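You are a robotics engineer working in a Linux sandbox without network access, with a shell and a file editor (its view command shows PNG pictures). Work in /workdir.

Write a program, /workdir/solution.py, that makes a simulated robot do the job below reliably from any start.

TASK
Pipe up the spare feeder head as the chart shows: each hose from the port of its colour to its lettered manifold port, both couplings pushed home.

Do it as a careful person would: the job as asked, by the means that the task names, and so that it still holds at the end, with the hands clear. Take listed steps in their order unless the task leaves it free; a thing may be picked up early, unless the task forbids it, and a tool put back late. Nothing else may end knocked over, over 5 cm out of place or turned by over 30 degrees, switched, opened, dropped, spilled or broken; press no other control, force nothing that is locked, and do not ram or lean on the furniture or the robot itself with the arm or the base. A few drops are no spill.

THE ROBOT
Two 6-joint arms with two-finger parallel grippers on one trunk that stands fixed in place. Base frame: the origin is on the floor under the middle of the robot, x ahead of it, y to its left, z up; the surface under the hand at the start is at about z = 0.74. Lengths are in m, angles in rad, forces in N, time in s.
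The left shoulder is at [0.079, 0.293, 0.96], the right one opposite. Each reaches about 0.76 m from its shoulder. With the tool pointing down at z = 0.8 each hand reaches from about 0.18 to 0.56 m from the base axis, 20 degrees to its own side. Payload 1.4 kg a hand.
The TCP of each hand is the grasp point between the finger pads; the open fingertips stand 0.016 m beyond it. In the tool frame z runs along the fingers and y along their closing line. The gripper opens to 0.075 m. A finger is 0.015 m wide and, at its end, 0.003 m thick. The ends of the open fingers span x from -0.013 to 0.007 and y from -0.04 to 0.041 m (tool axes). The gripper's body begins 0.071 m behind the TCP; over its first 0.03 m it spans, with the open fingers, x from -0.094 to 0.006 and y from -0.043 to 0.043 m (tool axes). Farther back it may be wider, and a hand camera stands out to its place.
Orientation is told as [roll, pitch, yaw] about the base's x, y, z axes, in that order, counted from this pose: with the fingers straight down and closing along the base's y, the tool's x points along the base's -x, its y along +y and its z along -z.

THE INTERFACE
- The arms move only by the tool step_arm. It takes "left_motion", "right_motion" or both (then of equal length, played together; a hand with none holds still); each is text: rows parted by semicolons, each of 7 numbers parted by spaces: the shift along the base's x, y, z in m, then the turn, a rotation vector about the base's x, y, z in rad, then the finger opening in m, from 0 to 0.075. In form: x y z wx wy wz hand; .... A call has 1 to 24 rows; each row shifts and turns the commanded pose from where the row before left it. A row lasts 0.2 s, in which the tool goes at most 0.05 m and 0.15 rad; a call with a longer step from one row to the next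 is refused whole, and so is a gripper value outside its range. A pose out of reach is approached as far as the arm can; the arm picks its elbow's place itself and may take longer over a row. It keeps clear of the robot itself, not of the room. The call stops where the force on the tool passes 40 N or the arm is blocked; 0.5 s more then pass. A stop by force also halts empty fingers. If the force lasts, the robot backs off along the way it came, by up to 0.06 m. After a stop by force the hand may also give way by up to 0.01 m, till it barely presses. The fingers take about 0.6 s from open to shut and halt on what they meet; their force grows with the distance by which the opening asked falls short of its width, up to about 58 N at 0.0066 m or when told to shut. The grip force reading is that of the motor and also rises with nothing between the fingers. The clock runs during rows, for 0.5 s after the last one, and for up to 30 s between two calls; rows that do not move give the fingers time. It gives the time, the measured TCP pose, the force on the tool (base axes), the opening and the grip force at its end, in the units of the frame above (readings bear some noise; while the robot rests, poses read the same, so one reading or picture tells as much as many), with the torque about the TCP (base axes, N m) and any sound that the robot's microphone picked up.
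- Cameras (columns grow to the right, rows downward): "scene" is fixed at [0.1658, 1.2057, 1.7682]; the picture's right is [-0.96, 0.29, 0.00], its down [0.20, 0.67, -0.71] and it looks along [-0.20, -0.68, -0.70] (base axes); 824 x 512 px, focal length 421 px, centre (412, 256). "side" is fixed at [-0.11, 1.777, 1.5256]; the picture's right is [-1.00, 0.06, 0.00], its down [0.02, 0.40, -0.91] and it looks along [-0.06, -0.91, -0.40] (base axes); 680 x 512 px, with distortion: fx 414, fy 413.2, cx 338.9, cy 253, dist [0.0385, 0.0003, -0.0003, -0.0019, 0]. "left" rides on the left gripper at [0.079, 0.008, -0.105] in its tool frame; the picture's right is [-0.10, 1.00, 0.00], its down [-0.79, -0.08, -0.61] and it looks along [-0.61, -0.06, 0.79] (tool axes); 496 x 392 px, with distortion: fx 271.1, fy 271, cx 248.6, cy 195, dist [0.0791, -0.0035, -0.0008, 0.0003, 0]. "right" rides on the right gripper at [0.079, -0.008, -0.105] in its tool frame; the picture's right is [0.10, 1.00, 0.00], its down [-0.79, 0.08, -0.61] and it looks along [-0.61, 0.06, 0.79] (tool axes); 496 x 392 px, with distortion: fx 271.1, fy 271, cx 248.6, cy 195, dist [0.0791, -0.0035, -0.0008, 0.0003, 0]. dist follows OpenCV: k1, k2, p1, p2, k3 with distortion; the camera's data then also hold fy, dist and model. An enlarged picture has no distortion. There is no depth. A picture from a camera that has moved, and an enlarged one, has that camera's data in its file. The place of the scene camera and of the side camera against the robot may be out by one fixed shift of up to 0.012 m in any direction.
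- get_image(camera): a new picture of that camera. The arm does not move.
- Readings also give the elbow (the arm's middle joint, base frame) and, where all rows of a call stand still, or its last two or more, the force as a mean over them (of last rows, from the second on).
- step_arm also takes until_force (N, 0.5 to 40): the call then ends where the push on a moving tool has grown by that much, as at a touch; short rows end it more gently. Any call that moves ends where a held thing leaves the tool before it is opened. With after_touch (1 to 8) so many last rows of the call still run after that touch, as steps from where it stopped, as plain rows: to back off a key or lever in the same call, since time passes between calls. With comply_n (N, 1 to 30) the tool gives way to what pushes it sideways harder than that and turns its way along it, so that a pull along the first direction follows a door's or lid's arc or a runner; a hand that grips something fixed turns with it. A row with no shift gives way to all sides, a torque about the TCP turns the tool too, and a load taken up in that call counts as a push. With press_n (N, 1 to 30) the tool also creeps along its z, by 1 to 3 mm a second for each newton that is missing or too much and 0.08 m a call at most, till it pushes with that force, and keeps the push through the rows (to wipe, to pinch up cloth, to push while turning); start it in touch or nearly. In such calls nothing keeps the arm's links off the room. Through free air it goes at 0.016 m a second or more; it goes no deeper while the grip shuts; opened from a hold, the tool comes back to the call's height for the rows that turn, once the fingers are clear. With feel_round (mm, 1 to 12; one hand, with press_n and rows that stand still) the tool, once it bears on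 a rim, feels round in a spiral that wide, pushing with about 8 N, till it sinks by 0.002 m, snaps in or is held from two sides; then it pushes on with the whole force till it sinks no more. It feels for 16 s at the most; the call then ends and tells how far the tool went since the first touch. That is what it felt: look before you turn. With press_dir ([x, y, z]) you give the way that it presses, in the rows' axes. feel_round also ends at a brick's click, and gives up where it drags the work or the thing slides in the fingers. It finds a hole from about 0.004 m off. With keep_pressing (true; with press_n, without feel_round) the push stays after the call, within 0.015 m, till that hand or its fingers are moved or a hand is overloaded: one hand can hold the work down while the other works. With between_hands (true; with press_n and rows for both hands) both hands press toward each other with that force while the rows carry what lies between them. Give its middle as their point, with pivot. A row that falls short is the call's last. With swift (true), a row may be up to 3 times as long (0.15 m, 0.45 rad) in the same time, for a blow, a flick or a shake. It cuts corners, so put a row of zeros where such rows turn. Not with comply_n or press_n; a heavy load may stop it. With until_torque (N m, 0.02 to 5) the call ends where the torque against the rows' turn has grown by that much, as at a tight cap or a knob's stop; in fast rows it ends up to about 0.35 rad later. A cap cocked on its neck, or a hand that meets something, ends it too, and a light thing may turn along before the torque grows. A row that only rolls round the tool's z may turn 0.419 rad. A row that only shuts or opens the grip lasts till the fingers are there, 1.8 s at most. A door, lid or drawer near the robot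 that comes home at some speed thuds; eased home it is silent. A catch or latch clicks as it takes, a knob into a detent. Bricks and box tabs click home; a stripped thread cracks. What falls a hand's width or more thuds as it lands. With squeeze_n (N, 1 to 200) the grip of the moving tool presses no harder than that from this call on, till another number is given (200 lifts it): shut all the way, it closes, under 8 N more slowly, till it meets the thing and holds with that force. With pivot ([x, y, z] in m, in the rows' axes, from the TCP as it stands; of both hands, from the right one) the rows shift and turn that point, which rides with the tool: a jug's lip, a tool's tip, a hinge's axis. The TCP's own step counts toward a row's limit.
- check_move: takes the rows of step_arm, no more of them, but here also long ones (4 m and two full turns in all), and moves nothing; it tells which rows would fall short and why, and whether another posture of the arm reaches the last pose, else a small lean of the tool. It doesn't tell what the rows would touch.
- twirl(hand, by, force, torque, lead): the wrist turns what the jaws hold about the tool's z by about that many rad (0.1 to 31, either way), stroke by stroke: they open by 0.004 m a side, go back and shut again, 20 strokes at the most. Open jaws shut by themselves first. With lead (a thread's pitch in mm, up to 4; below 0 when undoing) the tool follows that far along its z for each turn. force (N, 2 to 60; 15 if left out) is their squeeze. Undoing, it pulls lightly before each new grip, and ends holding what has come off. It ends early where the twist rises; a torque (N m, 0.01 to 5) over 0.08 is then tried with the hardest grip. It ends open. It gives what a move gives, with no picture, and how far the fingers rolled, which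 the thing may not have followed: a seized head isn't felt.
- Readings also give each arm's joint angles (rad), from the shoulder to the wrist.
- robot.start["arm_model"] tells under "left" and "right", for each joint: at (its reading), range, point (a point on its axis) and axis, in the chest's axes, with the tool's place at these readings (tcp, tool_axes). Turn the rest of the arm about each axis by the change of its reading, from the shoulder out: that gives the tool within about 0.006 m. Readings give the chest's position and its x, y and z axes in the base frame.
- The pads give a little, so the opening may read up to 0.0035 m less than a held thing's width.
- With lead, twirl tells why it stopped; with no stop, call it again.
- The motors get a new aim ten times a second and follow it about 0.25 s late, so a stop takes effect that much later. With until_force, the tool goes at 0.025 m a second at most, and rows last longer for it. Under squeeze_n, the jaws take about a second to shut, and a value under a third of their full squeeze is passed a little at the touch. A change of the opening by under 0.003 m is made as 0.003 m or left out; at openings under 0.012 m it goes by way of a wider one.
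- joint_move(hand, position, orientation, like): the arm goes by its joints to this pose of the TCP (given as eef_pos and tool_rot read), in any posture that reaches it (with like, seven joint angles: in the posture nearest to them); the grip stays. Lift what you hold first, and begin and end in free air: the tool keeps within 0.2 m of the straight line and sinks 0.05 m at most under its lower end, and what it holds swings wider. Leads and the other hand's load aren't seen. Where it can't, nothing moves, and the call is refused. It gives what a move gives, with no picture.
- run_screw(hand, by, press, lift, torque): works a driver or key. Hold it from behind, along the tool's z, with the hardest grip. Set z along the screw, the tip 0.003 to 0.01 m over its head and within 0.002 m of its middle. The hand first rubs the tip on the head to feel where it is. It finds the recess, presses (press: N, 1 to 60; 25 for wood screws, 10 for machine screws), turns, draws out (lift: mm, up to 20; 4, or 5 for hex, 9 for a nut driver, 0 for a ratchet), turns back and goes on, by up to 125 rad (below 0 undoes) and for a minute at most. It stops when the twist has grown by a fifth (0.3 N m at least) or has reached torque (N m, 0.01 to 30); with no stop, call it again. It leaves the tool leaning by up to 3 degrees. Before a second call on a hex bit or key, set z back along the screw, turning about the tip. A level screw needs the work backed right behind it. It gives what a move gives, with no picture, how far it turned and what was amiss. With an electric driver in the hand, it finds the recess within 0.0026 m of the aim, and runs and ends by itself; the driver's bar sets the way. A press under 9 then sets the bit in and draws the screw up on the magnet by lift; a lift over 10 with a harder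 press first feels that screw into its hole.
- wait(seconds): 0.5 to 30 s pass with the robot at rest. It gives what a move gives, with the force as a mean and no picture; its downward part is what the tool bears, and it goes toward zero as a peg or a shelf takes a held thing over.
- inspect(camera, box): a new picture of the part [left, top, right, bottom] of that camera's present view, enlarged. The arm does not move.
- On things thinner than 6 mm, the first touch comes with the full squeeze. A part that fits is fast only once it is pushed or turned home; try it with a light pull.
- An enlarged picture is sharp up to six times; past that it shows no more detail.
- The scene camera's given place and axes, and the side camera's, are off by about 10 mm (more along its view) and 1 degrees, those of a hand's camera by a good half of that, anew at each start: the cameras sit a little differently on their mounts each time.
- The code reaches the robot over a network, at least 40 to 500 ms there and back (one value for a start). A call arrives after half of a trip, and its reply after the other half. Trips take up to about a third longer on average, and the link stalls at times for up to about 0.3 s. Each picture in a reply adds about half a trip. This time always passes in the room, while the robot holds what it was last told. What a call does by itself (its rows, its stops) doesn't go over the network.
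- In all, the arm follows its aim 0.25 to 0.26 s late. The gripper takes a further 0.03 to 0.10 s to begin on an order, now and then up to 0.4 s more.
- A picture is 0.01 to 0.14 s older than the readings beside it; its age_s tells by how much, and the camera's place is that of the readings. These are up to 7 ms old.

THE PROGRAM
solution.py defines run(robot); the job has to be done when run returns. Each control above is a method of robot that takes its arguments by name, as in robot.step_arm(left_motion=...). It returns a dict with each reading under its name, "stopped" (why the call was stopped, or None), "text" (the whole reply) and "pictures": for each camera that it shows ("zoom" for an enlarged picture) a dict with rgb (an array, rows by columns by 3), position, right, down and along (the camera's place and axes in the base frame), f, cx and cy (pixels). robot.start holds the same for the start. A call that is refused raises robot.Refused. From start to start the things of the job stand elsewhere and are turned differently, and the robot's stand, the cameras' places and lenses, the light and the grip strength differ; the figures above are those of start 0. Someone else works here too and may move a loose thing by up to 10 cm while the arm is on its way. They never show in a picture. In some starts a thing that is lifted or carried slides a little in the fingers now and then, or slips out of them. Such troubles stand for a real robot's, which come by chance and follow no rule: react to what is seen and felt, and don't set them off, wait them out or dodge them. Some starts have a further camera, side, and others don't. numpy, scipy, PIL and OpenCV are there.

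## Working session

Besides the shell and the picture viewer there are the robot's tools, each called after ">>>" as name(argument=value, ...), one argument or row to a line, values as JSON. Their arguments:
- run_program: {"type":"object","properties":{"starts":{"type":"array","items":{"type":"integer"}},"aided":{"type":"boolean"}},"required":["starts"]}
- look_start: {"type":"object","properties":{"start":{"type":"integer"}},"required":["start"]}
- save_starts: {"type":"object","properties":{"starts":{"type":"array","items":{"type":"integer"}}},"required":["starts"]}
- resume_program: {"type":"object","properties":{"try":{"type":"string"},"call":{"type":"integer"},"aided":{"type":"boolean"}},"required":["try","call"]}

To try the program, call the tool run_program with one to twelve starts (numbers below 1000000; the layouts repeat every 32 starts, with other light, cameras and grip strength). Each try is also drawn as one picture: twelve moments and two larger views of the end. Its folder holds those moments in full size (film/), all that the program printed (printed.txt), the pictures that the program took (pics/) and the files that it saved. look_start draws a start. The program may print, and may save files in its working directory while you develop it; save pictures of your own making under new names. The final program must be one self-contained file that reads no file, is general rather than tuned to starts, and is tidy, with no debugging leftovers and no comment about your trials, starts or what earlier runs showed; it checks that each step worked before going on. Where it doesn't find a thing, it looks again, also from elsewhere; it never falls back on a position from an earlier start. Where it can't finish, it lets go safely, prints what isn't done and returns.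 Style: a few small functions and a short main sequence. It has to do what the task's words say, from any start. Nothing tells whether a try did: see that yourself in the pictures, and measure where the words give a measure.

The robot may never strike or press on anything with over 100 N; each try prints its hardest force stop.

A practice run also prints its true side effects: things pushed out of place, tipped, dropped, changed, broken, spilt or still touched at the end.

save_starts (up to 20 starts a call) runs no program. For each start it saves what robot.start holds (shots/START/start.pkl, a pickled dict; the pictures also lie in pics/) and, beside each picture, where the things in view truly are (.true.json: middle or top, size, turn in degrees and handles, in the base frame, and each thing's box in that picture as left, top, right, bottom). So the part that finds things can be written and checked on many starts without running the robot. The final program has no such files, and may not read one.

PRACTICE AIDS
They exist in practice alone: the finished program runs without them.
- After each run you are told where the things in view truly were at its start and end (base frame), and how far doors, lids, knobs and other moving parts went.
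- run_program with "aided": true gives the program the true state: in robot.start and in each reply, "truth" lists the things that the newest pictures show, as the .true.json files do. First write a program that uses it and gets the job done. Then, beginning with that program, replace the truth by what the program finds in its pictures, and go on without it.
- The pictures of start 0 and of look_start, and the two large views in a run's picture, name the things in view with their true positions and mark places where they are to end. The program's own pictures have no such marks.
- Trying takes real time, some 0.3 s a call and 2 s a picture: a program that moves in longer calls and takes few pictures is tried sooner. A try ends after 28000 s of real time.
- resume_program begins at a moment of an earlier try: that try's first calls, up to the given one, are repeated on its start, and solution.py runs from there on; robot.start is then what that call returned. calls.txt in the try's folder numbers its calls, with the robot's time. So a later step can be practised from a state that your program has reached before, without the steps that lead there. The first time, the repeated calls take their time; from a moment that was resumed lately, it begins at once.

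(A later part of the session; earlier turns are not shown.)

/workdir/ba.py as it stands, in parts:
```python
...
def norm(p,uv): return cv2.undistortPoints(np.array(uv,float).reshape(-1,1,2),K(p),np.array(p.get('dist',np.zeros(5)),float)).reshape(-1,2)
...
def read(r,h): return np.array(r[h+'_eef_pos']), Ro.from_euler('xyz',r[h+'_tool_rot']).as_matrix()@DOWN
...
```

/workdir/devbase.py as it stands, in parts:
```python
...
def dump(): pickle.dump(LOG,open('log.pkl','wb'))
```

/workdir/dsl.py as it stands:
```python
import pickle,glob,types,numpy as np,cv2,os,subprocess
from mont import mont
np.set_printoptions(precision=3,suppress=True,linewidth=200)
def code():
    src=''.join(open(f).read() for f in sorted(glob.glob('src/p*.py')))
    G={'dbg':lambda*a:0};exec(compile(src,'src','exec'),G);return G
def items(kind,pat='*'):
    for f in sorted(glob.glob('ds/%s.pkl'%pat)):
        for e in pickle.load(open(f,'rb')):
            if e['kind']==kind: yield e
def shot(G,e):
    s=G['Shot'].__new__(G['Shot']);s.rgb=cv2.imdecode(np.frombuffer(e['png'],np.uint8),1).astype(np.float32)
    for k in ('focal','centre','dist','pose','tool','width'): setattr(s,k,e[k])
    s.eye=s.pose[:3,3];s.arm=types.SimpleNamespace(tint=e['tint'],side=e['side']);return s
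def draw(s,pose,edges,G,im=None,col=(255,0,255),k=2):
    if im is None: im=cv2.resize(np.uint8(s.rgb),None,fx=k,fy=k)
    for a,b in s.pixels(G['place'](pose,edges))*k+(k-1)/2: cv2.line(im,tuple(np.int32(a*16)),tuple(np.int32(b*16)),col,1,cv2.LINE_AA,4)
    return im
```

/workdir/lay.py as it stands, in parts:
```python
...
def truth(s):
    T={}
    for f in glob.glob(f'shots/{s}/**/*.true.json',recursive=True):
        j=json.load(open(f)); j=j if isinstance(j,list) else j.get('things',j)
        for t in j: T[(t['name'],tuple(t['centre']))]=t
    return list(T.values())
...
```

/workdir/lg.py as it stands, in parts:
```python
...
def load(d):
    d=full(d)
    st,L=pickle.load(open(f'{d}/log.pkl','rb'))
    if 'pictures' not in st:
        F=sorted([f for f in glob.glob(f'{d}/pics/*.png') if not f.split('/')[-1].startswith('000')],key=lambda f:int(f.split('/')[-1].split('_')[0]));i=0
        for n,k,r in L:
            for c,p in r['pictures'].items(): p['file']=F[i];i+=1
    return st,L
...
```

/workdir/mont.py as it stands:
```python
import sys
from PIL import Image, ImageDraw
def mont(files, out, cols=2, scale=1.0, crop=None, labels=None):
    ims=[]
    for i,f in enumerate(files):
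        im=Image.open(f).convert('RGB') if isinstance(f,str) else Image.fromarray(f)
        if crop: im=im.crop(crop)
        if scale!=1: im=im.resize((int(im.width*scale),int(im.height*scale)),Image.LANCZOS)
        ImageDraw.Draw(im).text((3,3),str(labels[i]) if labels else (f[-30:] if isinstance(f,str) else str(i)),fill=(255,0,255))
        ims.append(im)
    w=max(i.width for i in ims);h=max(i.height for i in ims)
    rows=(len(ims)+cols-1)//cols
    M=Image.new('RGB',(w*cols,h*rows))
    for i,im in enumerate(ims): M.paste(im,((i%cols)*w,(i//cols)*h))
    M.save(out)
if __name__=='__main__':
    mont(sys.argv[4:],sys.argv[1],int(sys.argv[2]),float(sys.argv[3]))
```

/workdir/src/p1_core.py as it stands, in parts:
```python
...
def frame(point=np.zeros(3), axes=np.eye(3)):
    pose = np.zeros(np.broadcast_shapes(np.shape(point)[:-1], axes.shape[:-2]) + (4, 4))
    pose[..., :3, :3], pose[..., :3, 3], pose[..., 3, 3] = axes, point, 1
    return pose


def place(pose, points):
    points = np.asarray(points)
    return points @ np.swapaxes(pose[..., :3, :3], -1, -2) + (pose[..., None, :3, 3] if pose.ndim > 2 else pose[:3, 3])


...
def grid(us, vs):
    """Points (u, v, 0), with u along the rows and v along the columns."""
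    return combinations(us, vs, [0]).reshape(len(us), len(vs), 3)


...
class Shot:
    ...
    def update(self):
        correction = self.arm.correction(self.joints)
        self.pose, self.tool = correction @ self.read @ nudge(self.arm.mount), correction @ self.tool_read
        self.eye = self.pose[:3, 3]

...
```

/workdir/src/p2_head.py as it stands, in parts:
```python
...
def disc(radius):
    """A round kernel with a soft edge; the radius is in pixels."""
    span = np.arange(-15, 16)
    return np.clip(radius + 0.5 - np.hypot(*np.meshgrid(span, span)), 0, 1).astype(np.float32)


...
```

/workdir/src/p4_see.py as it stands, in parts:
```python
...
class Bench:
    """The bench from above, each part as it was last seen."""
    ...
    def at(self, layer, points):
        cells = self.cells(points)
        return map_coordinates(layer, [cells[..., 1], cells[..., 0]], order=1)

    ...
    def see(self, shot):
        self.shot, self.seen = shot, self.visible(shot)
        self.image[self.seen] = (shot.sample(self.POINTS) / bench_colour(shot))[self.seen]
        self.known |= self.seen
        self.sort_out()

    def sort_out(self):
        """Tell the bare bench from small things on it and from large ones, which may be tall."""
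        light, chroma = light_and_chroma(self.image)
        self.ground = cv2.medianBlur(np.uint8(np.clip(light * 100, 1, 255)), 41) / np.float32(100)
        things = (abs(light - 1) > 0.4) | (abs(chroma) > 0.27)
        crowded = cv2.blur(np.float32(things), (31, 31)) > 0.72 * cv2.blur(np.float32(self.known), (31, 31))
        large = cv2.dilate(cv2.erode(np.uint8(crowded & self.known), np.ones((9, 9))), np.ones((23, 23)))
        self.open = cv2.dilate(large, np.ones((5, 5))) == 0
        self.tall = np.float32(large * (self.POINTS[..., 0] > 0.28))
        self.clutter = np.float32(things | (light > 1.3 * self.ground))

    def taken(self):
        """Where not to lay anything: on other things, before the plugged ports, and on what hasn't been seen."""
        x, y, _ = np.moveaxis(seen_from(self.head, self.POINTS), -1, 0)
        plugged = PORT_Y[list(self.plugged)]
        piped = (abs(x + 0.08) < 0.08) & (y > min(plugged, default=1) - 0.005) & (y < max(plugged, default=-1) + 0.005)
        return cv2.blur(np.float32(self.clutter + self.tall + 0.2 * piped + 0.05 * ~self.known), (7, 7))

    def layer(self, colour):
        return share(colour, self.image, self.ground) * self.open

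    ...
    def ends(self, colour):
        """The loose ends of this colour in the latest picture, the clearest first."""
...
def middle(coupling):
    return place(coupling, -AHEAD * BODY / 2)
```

```bash
cd /workdir && python lay2.py && cat lay.py && python - <<'E'
from lay import truth
import pprint
for s in (0,1,2):
    print(s)
    for t in truth(s):
        if 'coupling' not in t['name'] and 'hose' not in t['name']: print(' ',t['name'],[round(v,3) for v in t['centre']],[round(v,3) for v in t['size']])
E
```

```text
import json,glob,numpy as np,cv2
from mont import mont
COL=dict(red=(220,0,0),green=(0,160,0),blue=(0,0,255),yellow=(220,180,0),white=(110,110,110))
def truth(s):
    T={}
    for f in glob.glob(f'shots/{s}/**/*.true.json',recursive=True):
        j=json.load(open(f)); j=j if isinstance(j,list) else j.get('things',j)
        for t in j: T[(t['name'],tuple(t['centre']))]=t
    return list(T.values())
if __name__=='__main__':
    ims=[];Z=[]
    for s in range(32):
        im=np.full((190,330,3),255,np.uint8)
        px=lambda p:(int((0.8-p[1])*250),int((0.9-p[0])*250))
        cv2.line(im,px((0.23,1)),px((0.23,-1)),(0,0,0),1)
        for c,r in (((0.06,0.3),0.61),((0.06,-0.3),0.61)): cv2.circle(im,px(c),int(r*250),(220,220,220),1)
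        T=truth(s);z={}
        for c,col in COL.items():
            C=[t for t in T if t['name']==c+' coupling'];H=[t for t in T if t['name']==c+' hose']
            z[c]=int(1000*H[0]['centre'][2]-744) if H else -1
            e=[]
            for t in C:
                a=np.radians(t['yaw']+90);d=np.array([np.cos(a),np.sin(a)]);p=np.array(t['centre'][:2])
                cv2.line(im,px(p+d*0.02),px(p-d*0.02),col,3);cv2.line(im,px(p),px(p-d*0.2),col,1);e.append(p-d*0.2)
            if len(e)==2: cv2.line(im,px(e[0]),px(e[1]),col,1)
        for t in T:
            if 'coupling' not in t['name'] and 'hose' not in t['name']: cv2.circle(im,px(t['centre']),4,(200,0,200),1)
        cv2.putText(im,' '.join('%s%d'%(c[0],v) for c,v in z.items()),(40,185),0,0.45,(0,0,0),1)
        ims.append(im)
    mont(ims,'v/a.png',5,1,labels=list(range(32)))
0
  end cone [0.483, -0.605, 0.751] [0.042, 0.042, 0.022]
1
  jogger pad [0.323, 0.685, 0.751] [0.018, 0.05, 0.022]
2
  end cone [0.483, -0.555, 0.751] [0.042, 0.042, 0.022]
```

View /workdir/v/a.png

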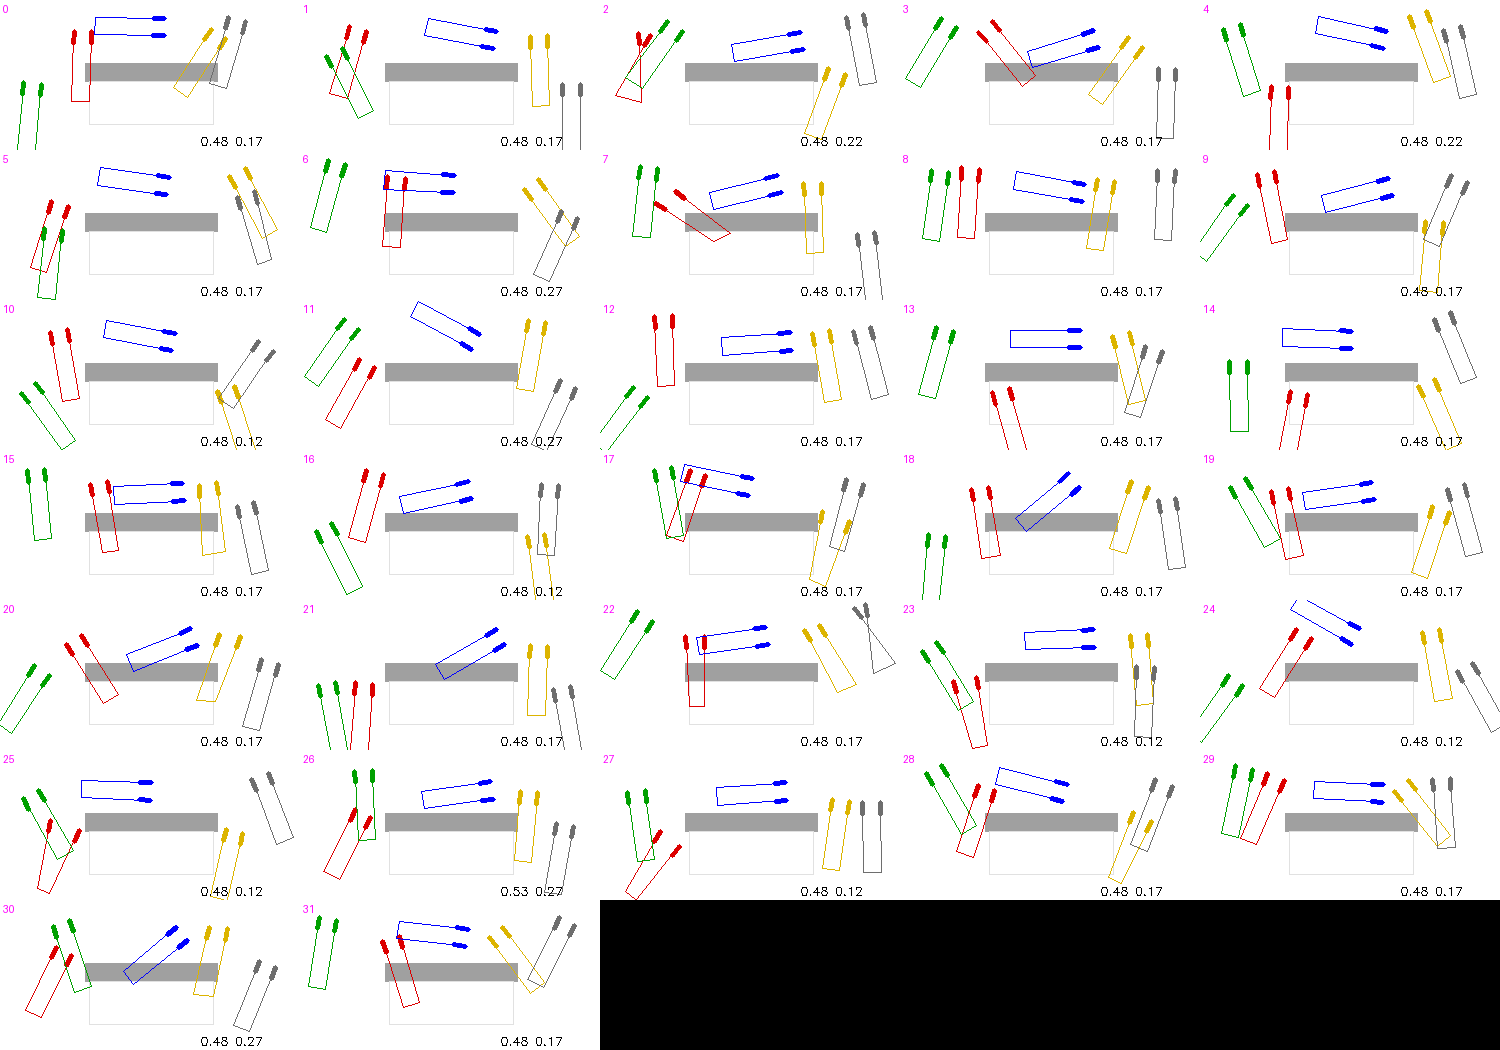

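```bash
cd /workdir && diff old/v2/p4_see.py src/p4_see.py | head -70; python - <<'E'
import pickle
st=pickle.load(open('shots/0/start.pkl','rb'))
print(st['arm_model']['left']['range'])
E
```

```text
63c63
<         large = cv2.dilate(np.uint8(crowded & self.known), np.ones((15, 15)))
---
>         large = cv2.dilate(cv2.erode(np.uint8(crowded & self.known), np.ones((9, 9))), np.ones((23, 23)))
67a68,74
>     def taken(self):
>         """Where not to lay anything: on other things, before the plugged ports, and on what hasn't been seen."""
>         x, y, _ = np.moveaxis(seen_from(self.head, self.POINTS), -1, 0)
>         plugged = PORT_Y[list(self.plugged)]
>         piped = (abs(x + 0.08) < 0.08) & (y > min(plugged, default=1) - 0.005) & (y < max(plugged, default=-1) + 0.005)
>         return cv2.blur(np.float32(self.clutter + self.tall + 0.2 * piped + 0.05 * ~self.known), (7, 7))
> 
70a78,82
>     def strands(self, colour):
>         """The layer of a colour without patches that are too wide for a hose."""
>         layer = self.layer(colour)
>         return layer * (cv2.dilate(cv2.erode(layer, np.uint8(disc(6.5))), np.uint8(disc(10))) < 0.4)
> 
77c89
<         amount = cv2.GaussianBlur(np.float32(self.layer(colour) > 0.5), (0, 0), 50)
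---
>         amount = cv2.GaussianBlur(np.float32(self.strands(colour) > 0.5), (0, 0), 50, borderType=cv2.BORDER_CONSTANT)
82,83c94,95
<         layer, found = self.layer(colour), []
<         thick = cv2.erode(cv2.blur(layer * self.seen, (3, 3)), np.uint8(disc(3) > 0.5))
---
>         layer, strands, found = self.layer(colour), self.strands(colour), []
>         thick = cv2.erode(cv2.morphologyEx(layer * self.seen, cv2.MORPH_CLOSE, np.uint8(disc(3.5))), np.uint8(disc(3.5)))
94c106
<                 options = [End(way, self.follow(layer, way)) for way in (pose, pose @ frame(-AHEAD * BODY, about(UP, 180)))]
---
>                 options = [End(way, self.follow(strands, way)) for way in (pose, pose @ frame(-AHEAD * BODY, about(UP, 180)))]
97c109
<                 if len(end.hose) > 4 and fit > 0.66:
---
>                 if len(end.hose) > 4 and fit > 0.55:
107c119
<         layer = self.layer(colour)
---
>         layer = self.strands(colour)
120c132
<         layer = self.layer(colour) * self.seen
---
>         layer = self.strands(colour) * self.seen
[[-2.58309, 3.01942], [-1.53589, 2.05949], [0.0, 0.0], [0.03491, 3.05433], [-1.53589, 1.53589], [0.03491, 3.10669], [-2.05949, 2.05949]]
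```

View /workdir/v/e0.png

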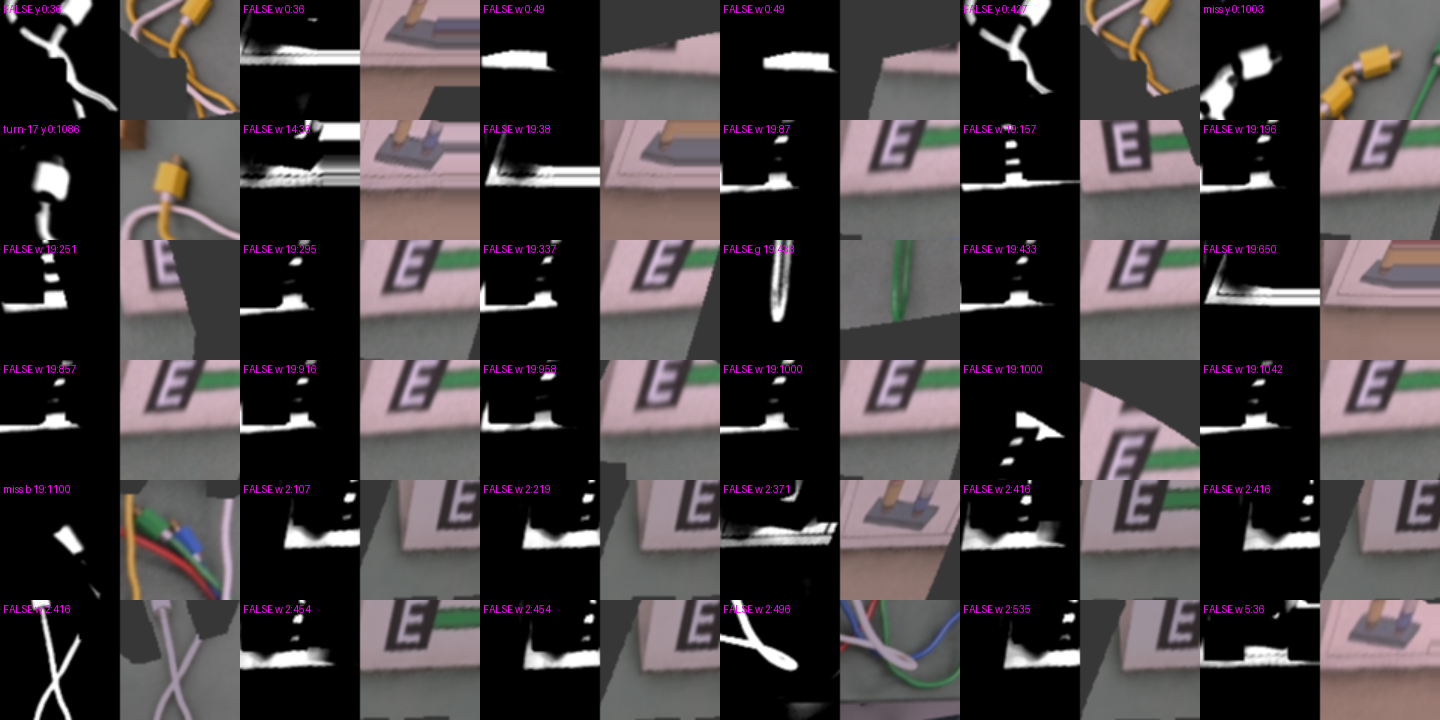

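```bash
cd /workdir && python - <<'E'
import re
s=open('src/p4_see.py').read()
old=s[s.index("        things = (abs(light - 1) > 0.4)"):s.index("    def taken(self):")]
new='''        things = (abs(light - 1) > 0.4) | (abs(chroma) > 0.27)
        solid = cv2.morphologyEx(np.uint8(things | (light > 1.25) | ~self.known), cv2.MORPH_CLOSE, np.ones((3, 3)))
        large = cv2.morphologyEx(cv2.morphologyEx(solid, cv2.MORPH_OPEN, np.uint8(disc(15))) * self.known,
                                 cv2.MORPH_OPEN, np.ones((6, 6)))
        self.open = cv2.dilate(large, np.ones((11, 11))) == 0
        self.tall = np.float32(large * (self.POINTS[..., 0] > 0.28))
        self.clutter = np.float32(things | (light > 1.3 * self.ground))

'''
s=s.replace(old,new)
open('src/p4_see.py','w').write(s)
E
cat > mk.py <<'E'
from dsl import *
import sys
G=code();globals().update(G)
I=[];Lb=[];last=None
for run in ('0','14','19','2','5','8'):
    b=None
    for i,e in enumerate(items('see','027_start'+run)):
        if b is None: b=Bench(e['head'])
        b.see(shot(G,e))
        if i==7: break
    im=np.uint8(np.clip(b.image*110,0,255)*(0.5+0.5*b.known[...,None]))
    for m,c in ((b.tall>0.5,(255,0,0)),(~b.open,(255,255,0))):
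        cs,_=cv2.findContours(np.uint8(m),cv2.RETR_LIST,cv2.CHAIN_APPROX_NONE);cv2.drawContours(im,cs,-1,c,1)
    I.append(im[::-1,::-1].copy());Lb.append(run)
mont(I,'v/a.png',2,0.85,labels=Lb)
E
python mk.py & python ev.py 6 0; wait
```

```text
{'hit': 86, 'false': 50, 'miss': 3, 'turned': 1}
```

View /workdir/v/a.png

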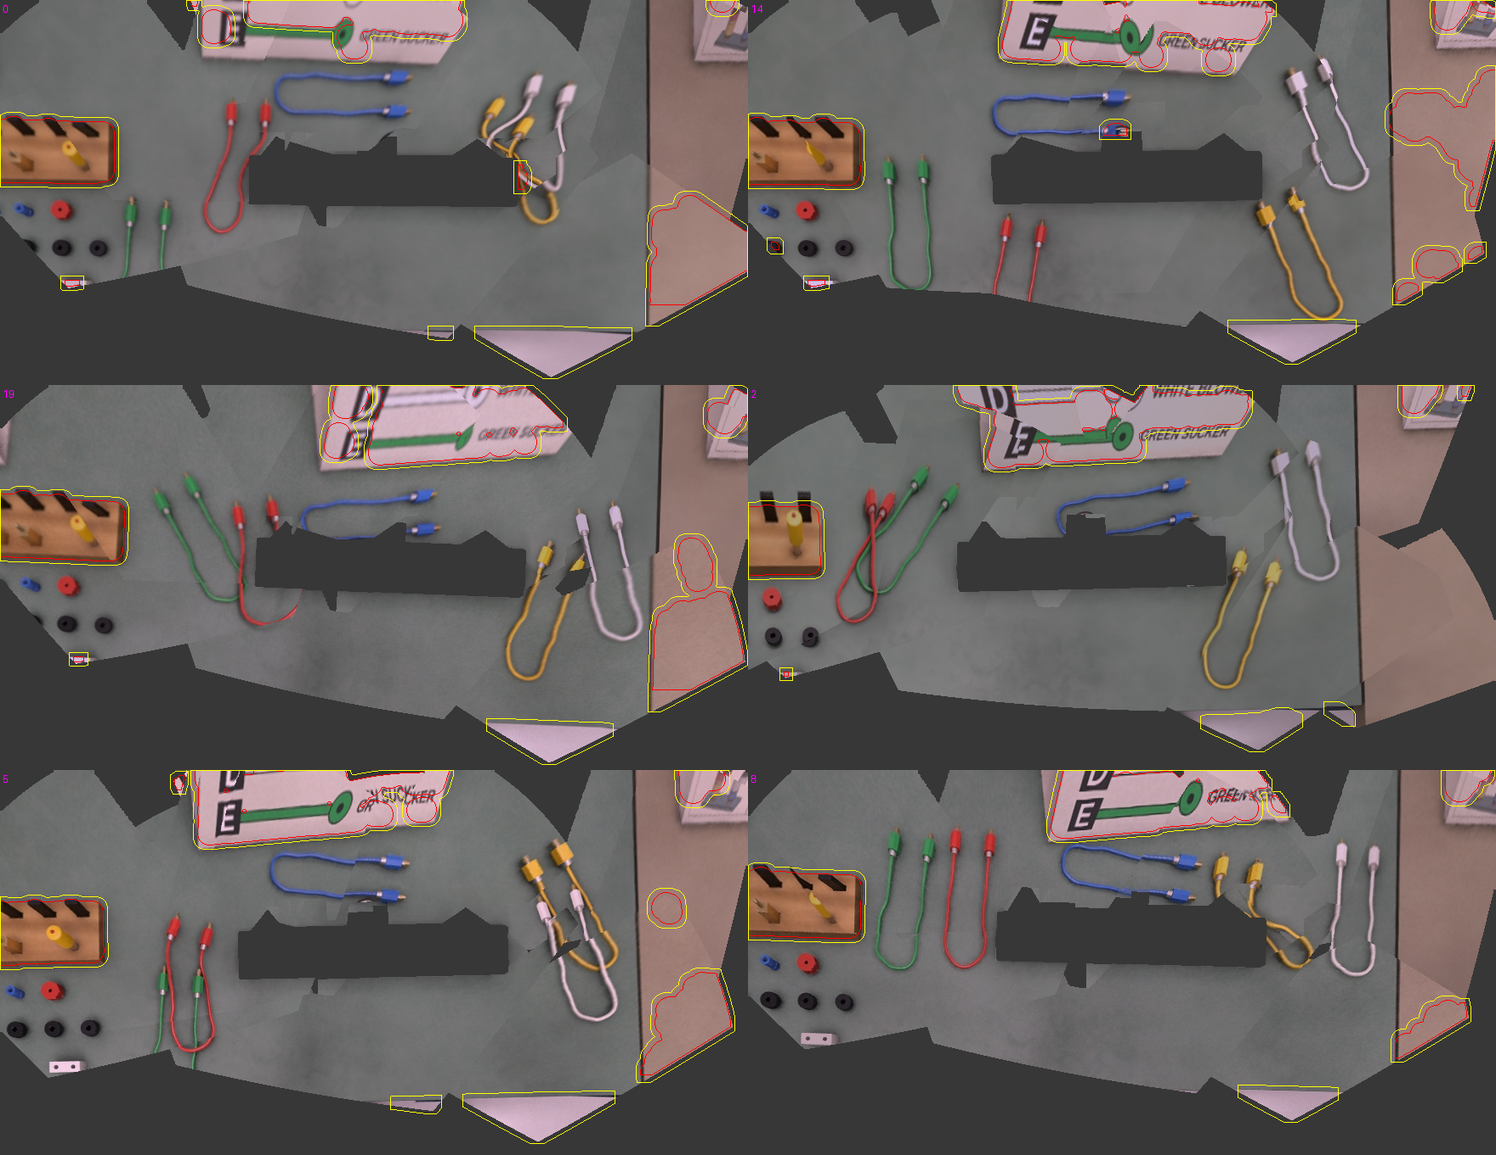

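View /workdir/v/e0.png

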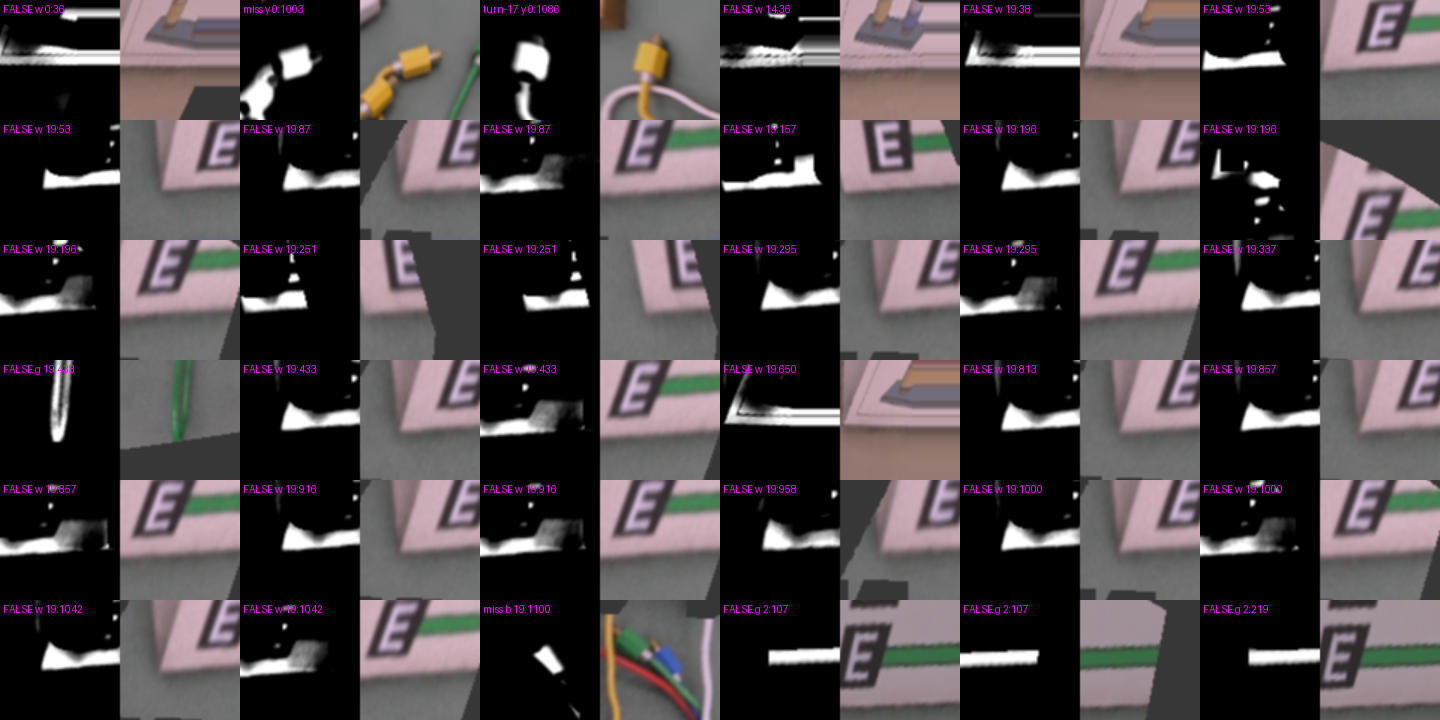

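```bash
cd /workdir && python - <<'E'
s=open('src/p4_see.py').read()
old=s[s.index("        things = (abs(light - 1) > 0.4)"):s.index("    def taken(self):")]
new='''        solid = (light > 1.27) | (light < 0.6) | (abs(chroma) > 0.35)
        crowded = cv2.blur(np.float32(solid), (35, 35)) > 0.12 + 0.6 * cv2.blur(np.float32(self.known), (35, 35))
        large = cv2.dilate(np.uint8(crowded & self.known), np.ones((19, 19)))
        self.open = cv2.dilate(large, np.ones((9, 9))) == 0
        self.tall = np.float32(large * (self.POINTS[..., 0] > 0.28))
        self.clutter = np.float32((light > 1.3 * self.ground) | (light < 0.6) | (abs(chroma) > 0.33))

'''
s=s.replace(old,new)
open('src/p4_see.py','w').write(s)
E
python mk.py & python ev.py 6 0; wait
```

```text
{'hit': 85, 'false': 13, 'miss': 4, 'turned': 1}
```

View /workdir/v/a.png

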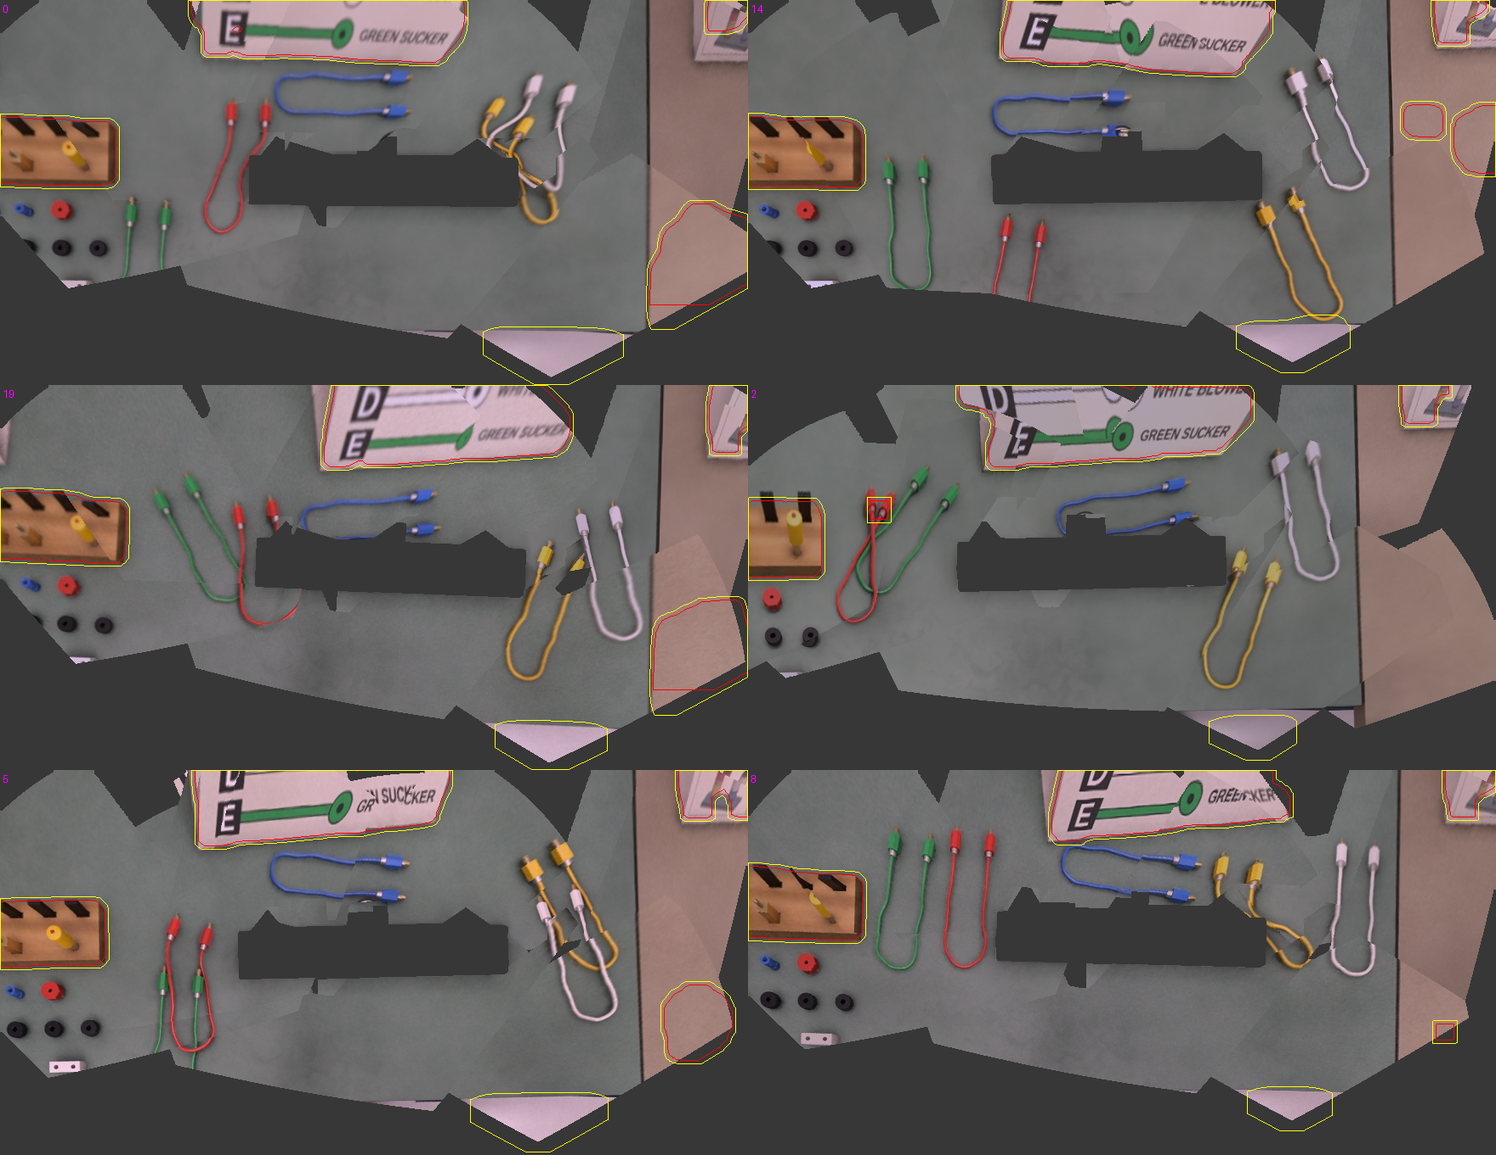

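View /workdir/v/e0.png

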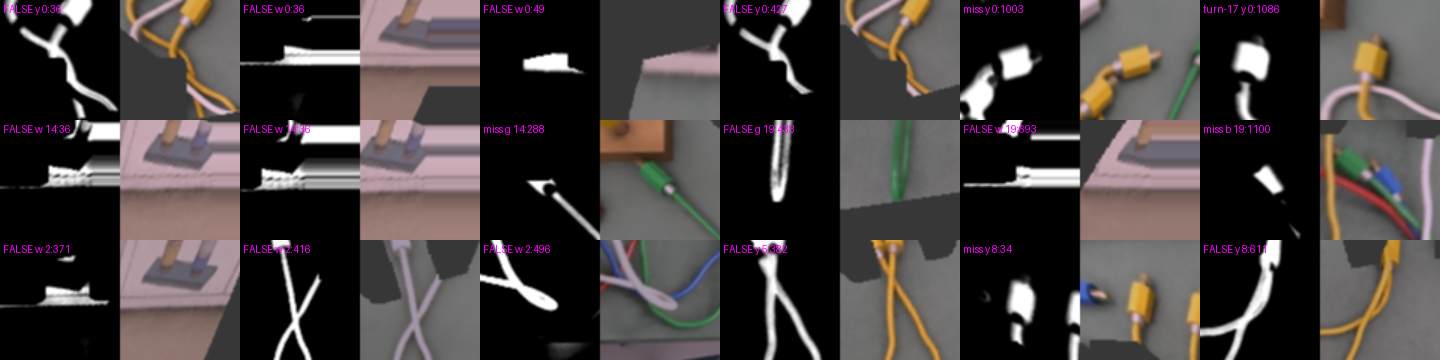

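```bash
cd /workdir && sed -i 's/large = cv2.dilate(np.uint8(crowded & self.known), np.ones((19, 19)))/large = cv2.dilate(cv2.erode(np.uint8(crowded \& self.known), np.ones((7, 7))), np.ones((25, 25)))/' src/p4_see.py && cat > ev2.py <<'E'
from dsl import *
import sys,pickle
G=code();globals().update(G)
cands=[];G['dbg']=lambda *a:cands.append(a)
step,off=int(sys.argv[1]),int(sys.argv[2]);R=[]
for i,e in enumerate(items('see')):
    if i%step!=off or e['truth'] is None: continue
    s=shot(G,e);b=Bench(e['head']);b.plugged=e['plugged'];b.see(s)
    hd=e['head'];Cy=min((.122,.172,.222,.272),key=lambda y:abs(y-hd[1,3]));M=hd@np.linalg.inv(frame([.478,Cy,.78]))
    for c in ('red','green','blue','yellow','white'):
        P=[place(M,t['centre']) for t in e['truth'] if t['name']==c+' coupling']
        cands.clear();E=b.ends(c);L=b.layer(c)
        for x in E:
            k=[a for a in cands if np.allclose(a[2],x.coupling[:2,3])][0]
            hit=min([np.linalg.norm((middle(x.coupling)-p)[:2]) for p in P],default=1)<0.03
            patch=b.at(L,place(x.coupling,grid(np.arange(-.05,.0251,.002),np.arange(-.02,.0201,.002))))
            if x.coupling[0,3]<0.72: R.append((hit,c,k[4],k[5],patch,e['run'],e['n']))
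pickle.dump(R,open('v/c%d.pkl'%off,'wb'))
E
python ev2.py 4 0 & python ev2.py 4 2; wait; python - <<'E'
import pickle,numpy as np,cv2
from mont import mont
R=pickle.load(open('v/c0.pkl','rb'))+pickle.load(open('v/c2.pkl','rb'))
H=[r for r in R if r[0]];F=[r for r in R if not r[0]]
print(len(H),len(F),np.percentile([r[2] for r in H],[1,5,10,50]),np.percentile([r[3] for r in H],[1,5,10,50]))
H.sort(key=lambda r:r[2]+r[3])
S=F+H[:30]
mont([cv2.resize(np.dstack([np.uint8(r[4][::-1]*255)]*3),None,fx=4,fy=4) for r in S],'v/a.png',16,1,labels=['%s%s %.2f %.2f'%('' if r[0] else 'F',r[1][0],r[2],r[3]) for r in S])
E
```

```text
477 32 [0.74000001 0.85800002 1.         1.24000001] [0.59 0.63 0.66 0.76]
```

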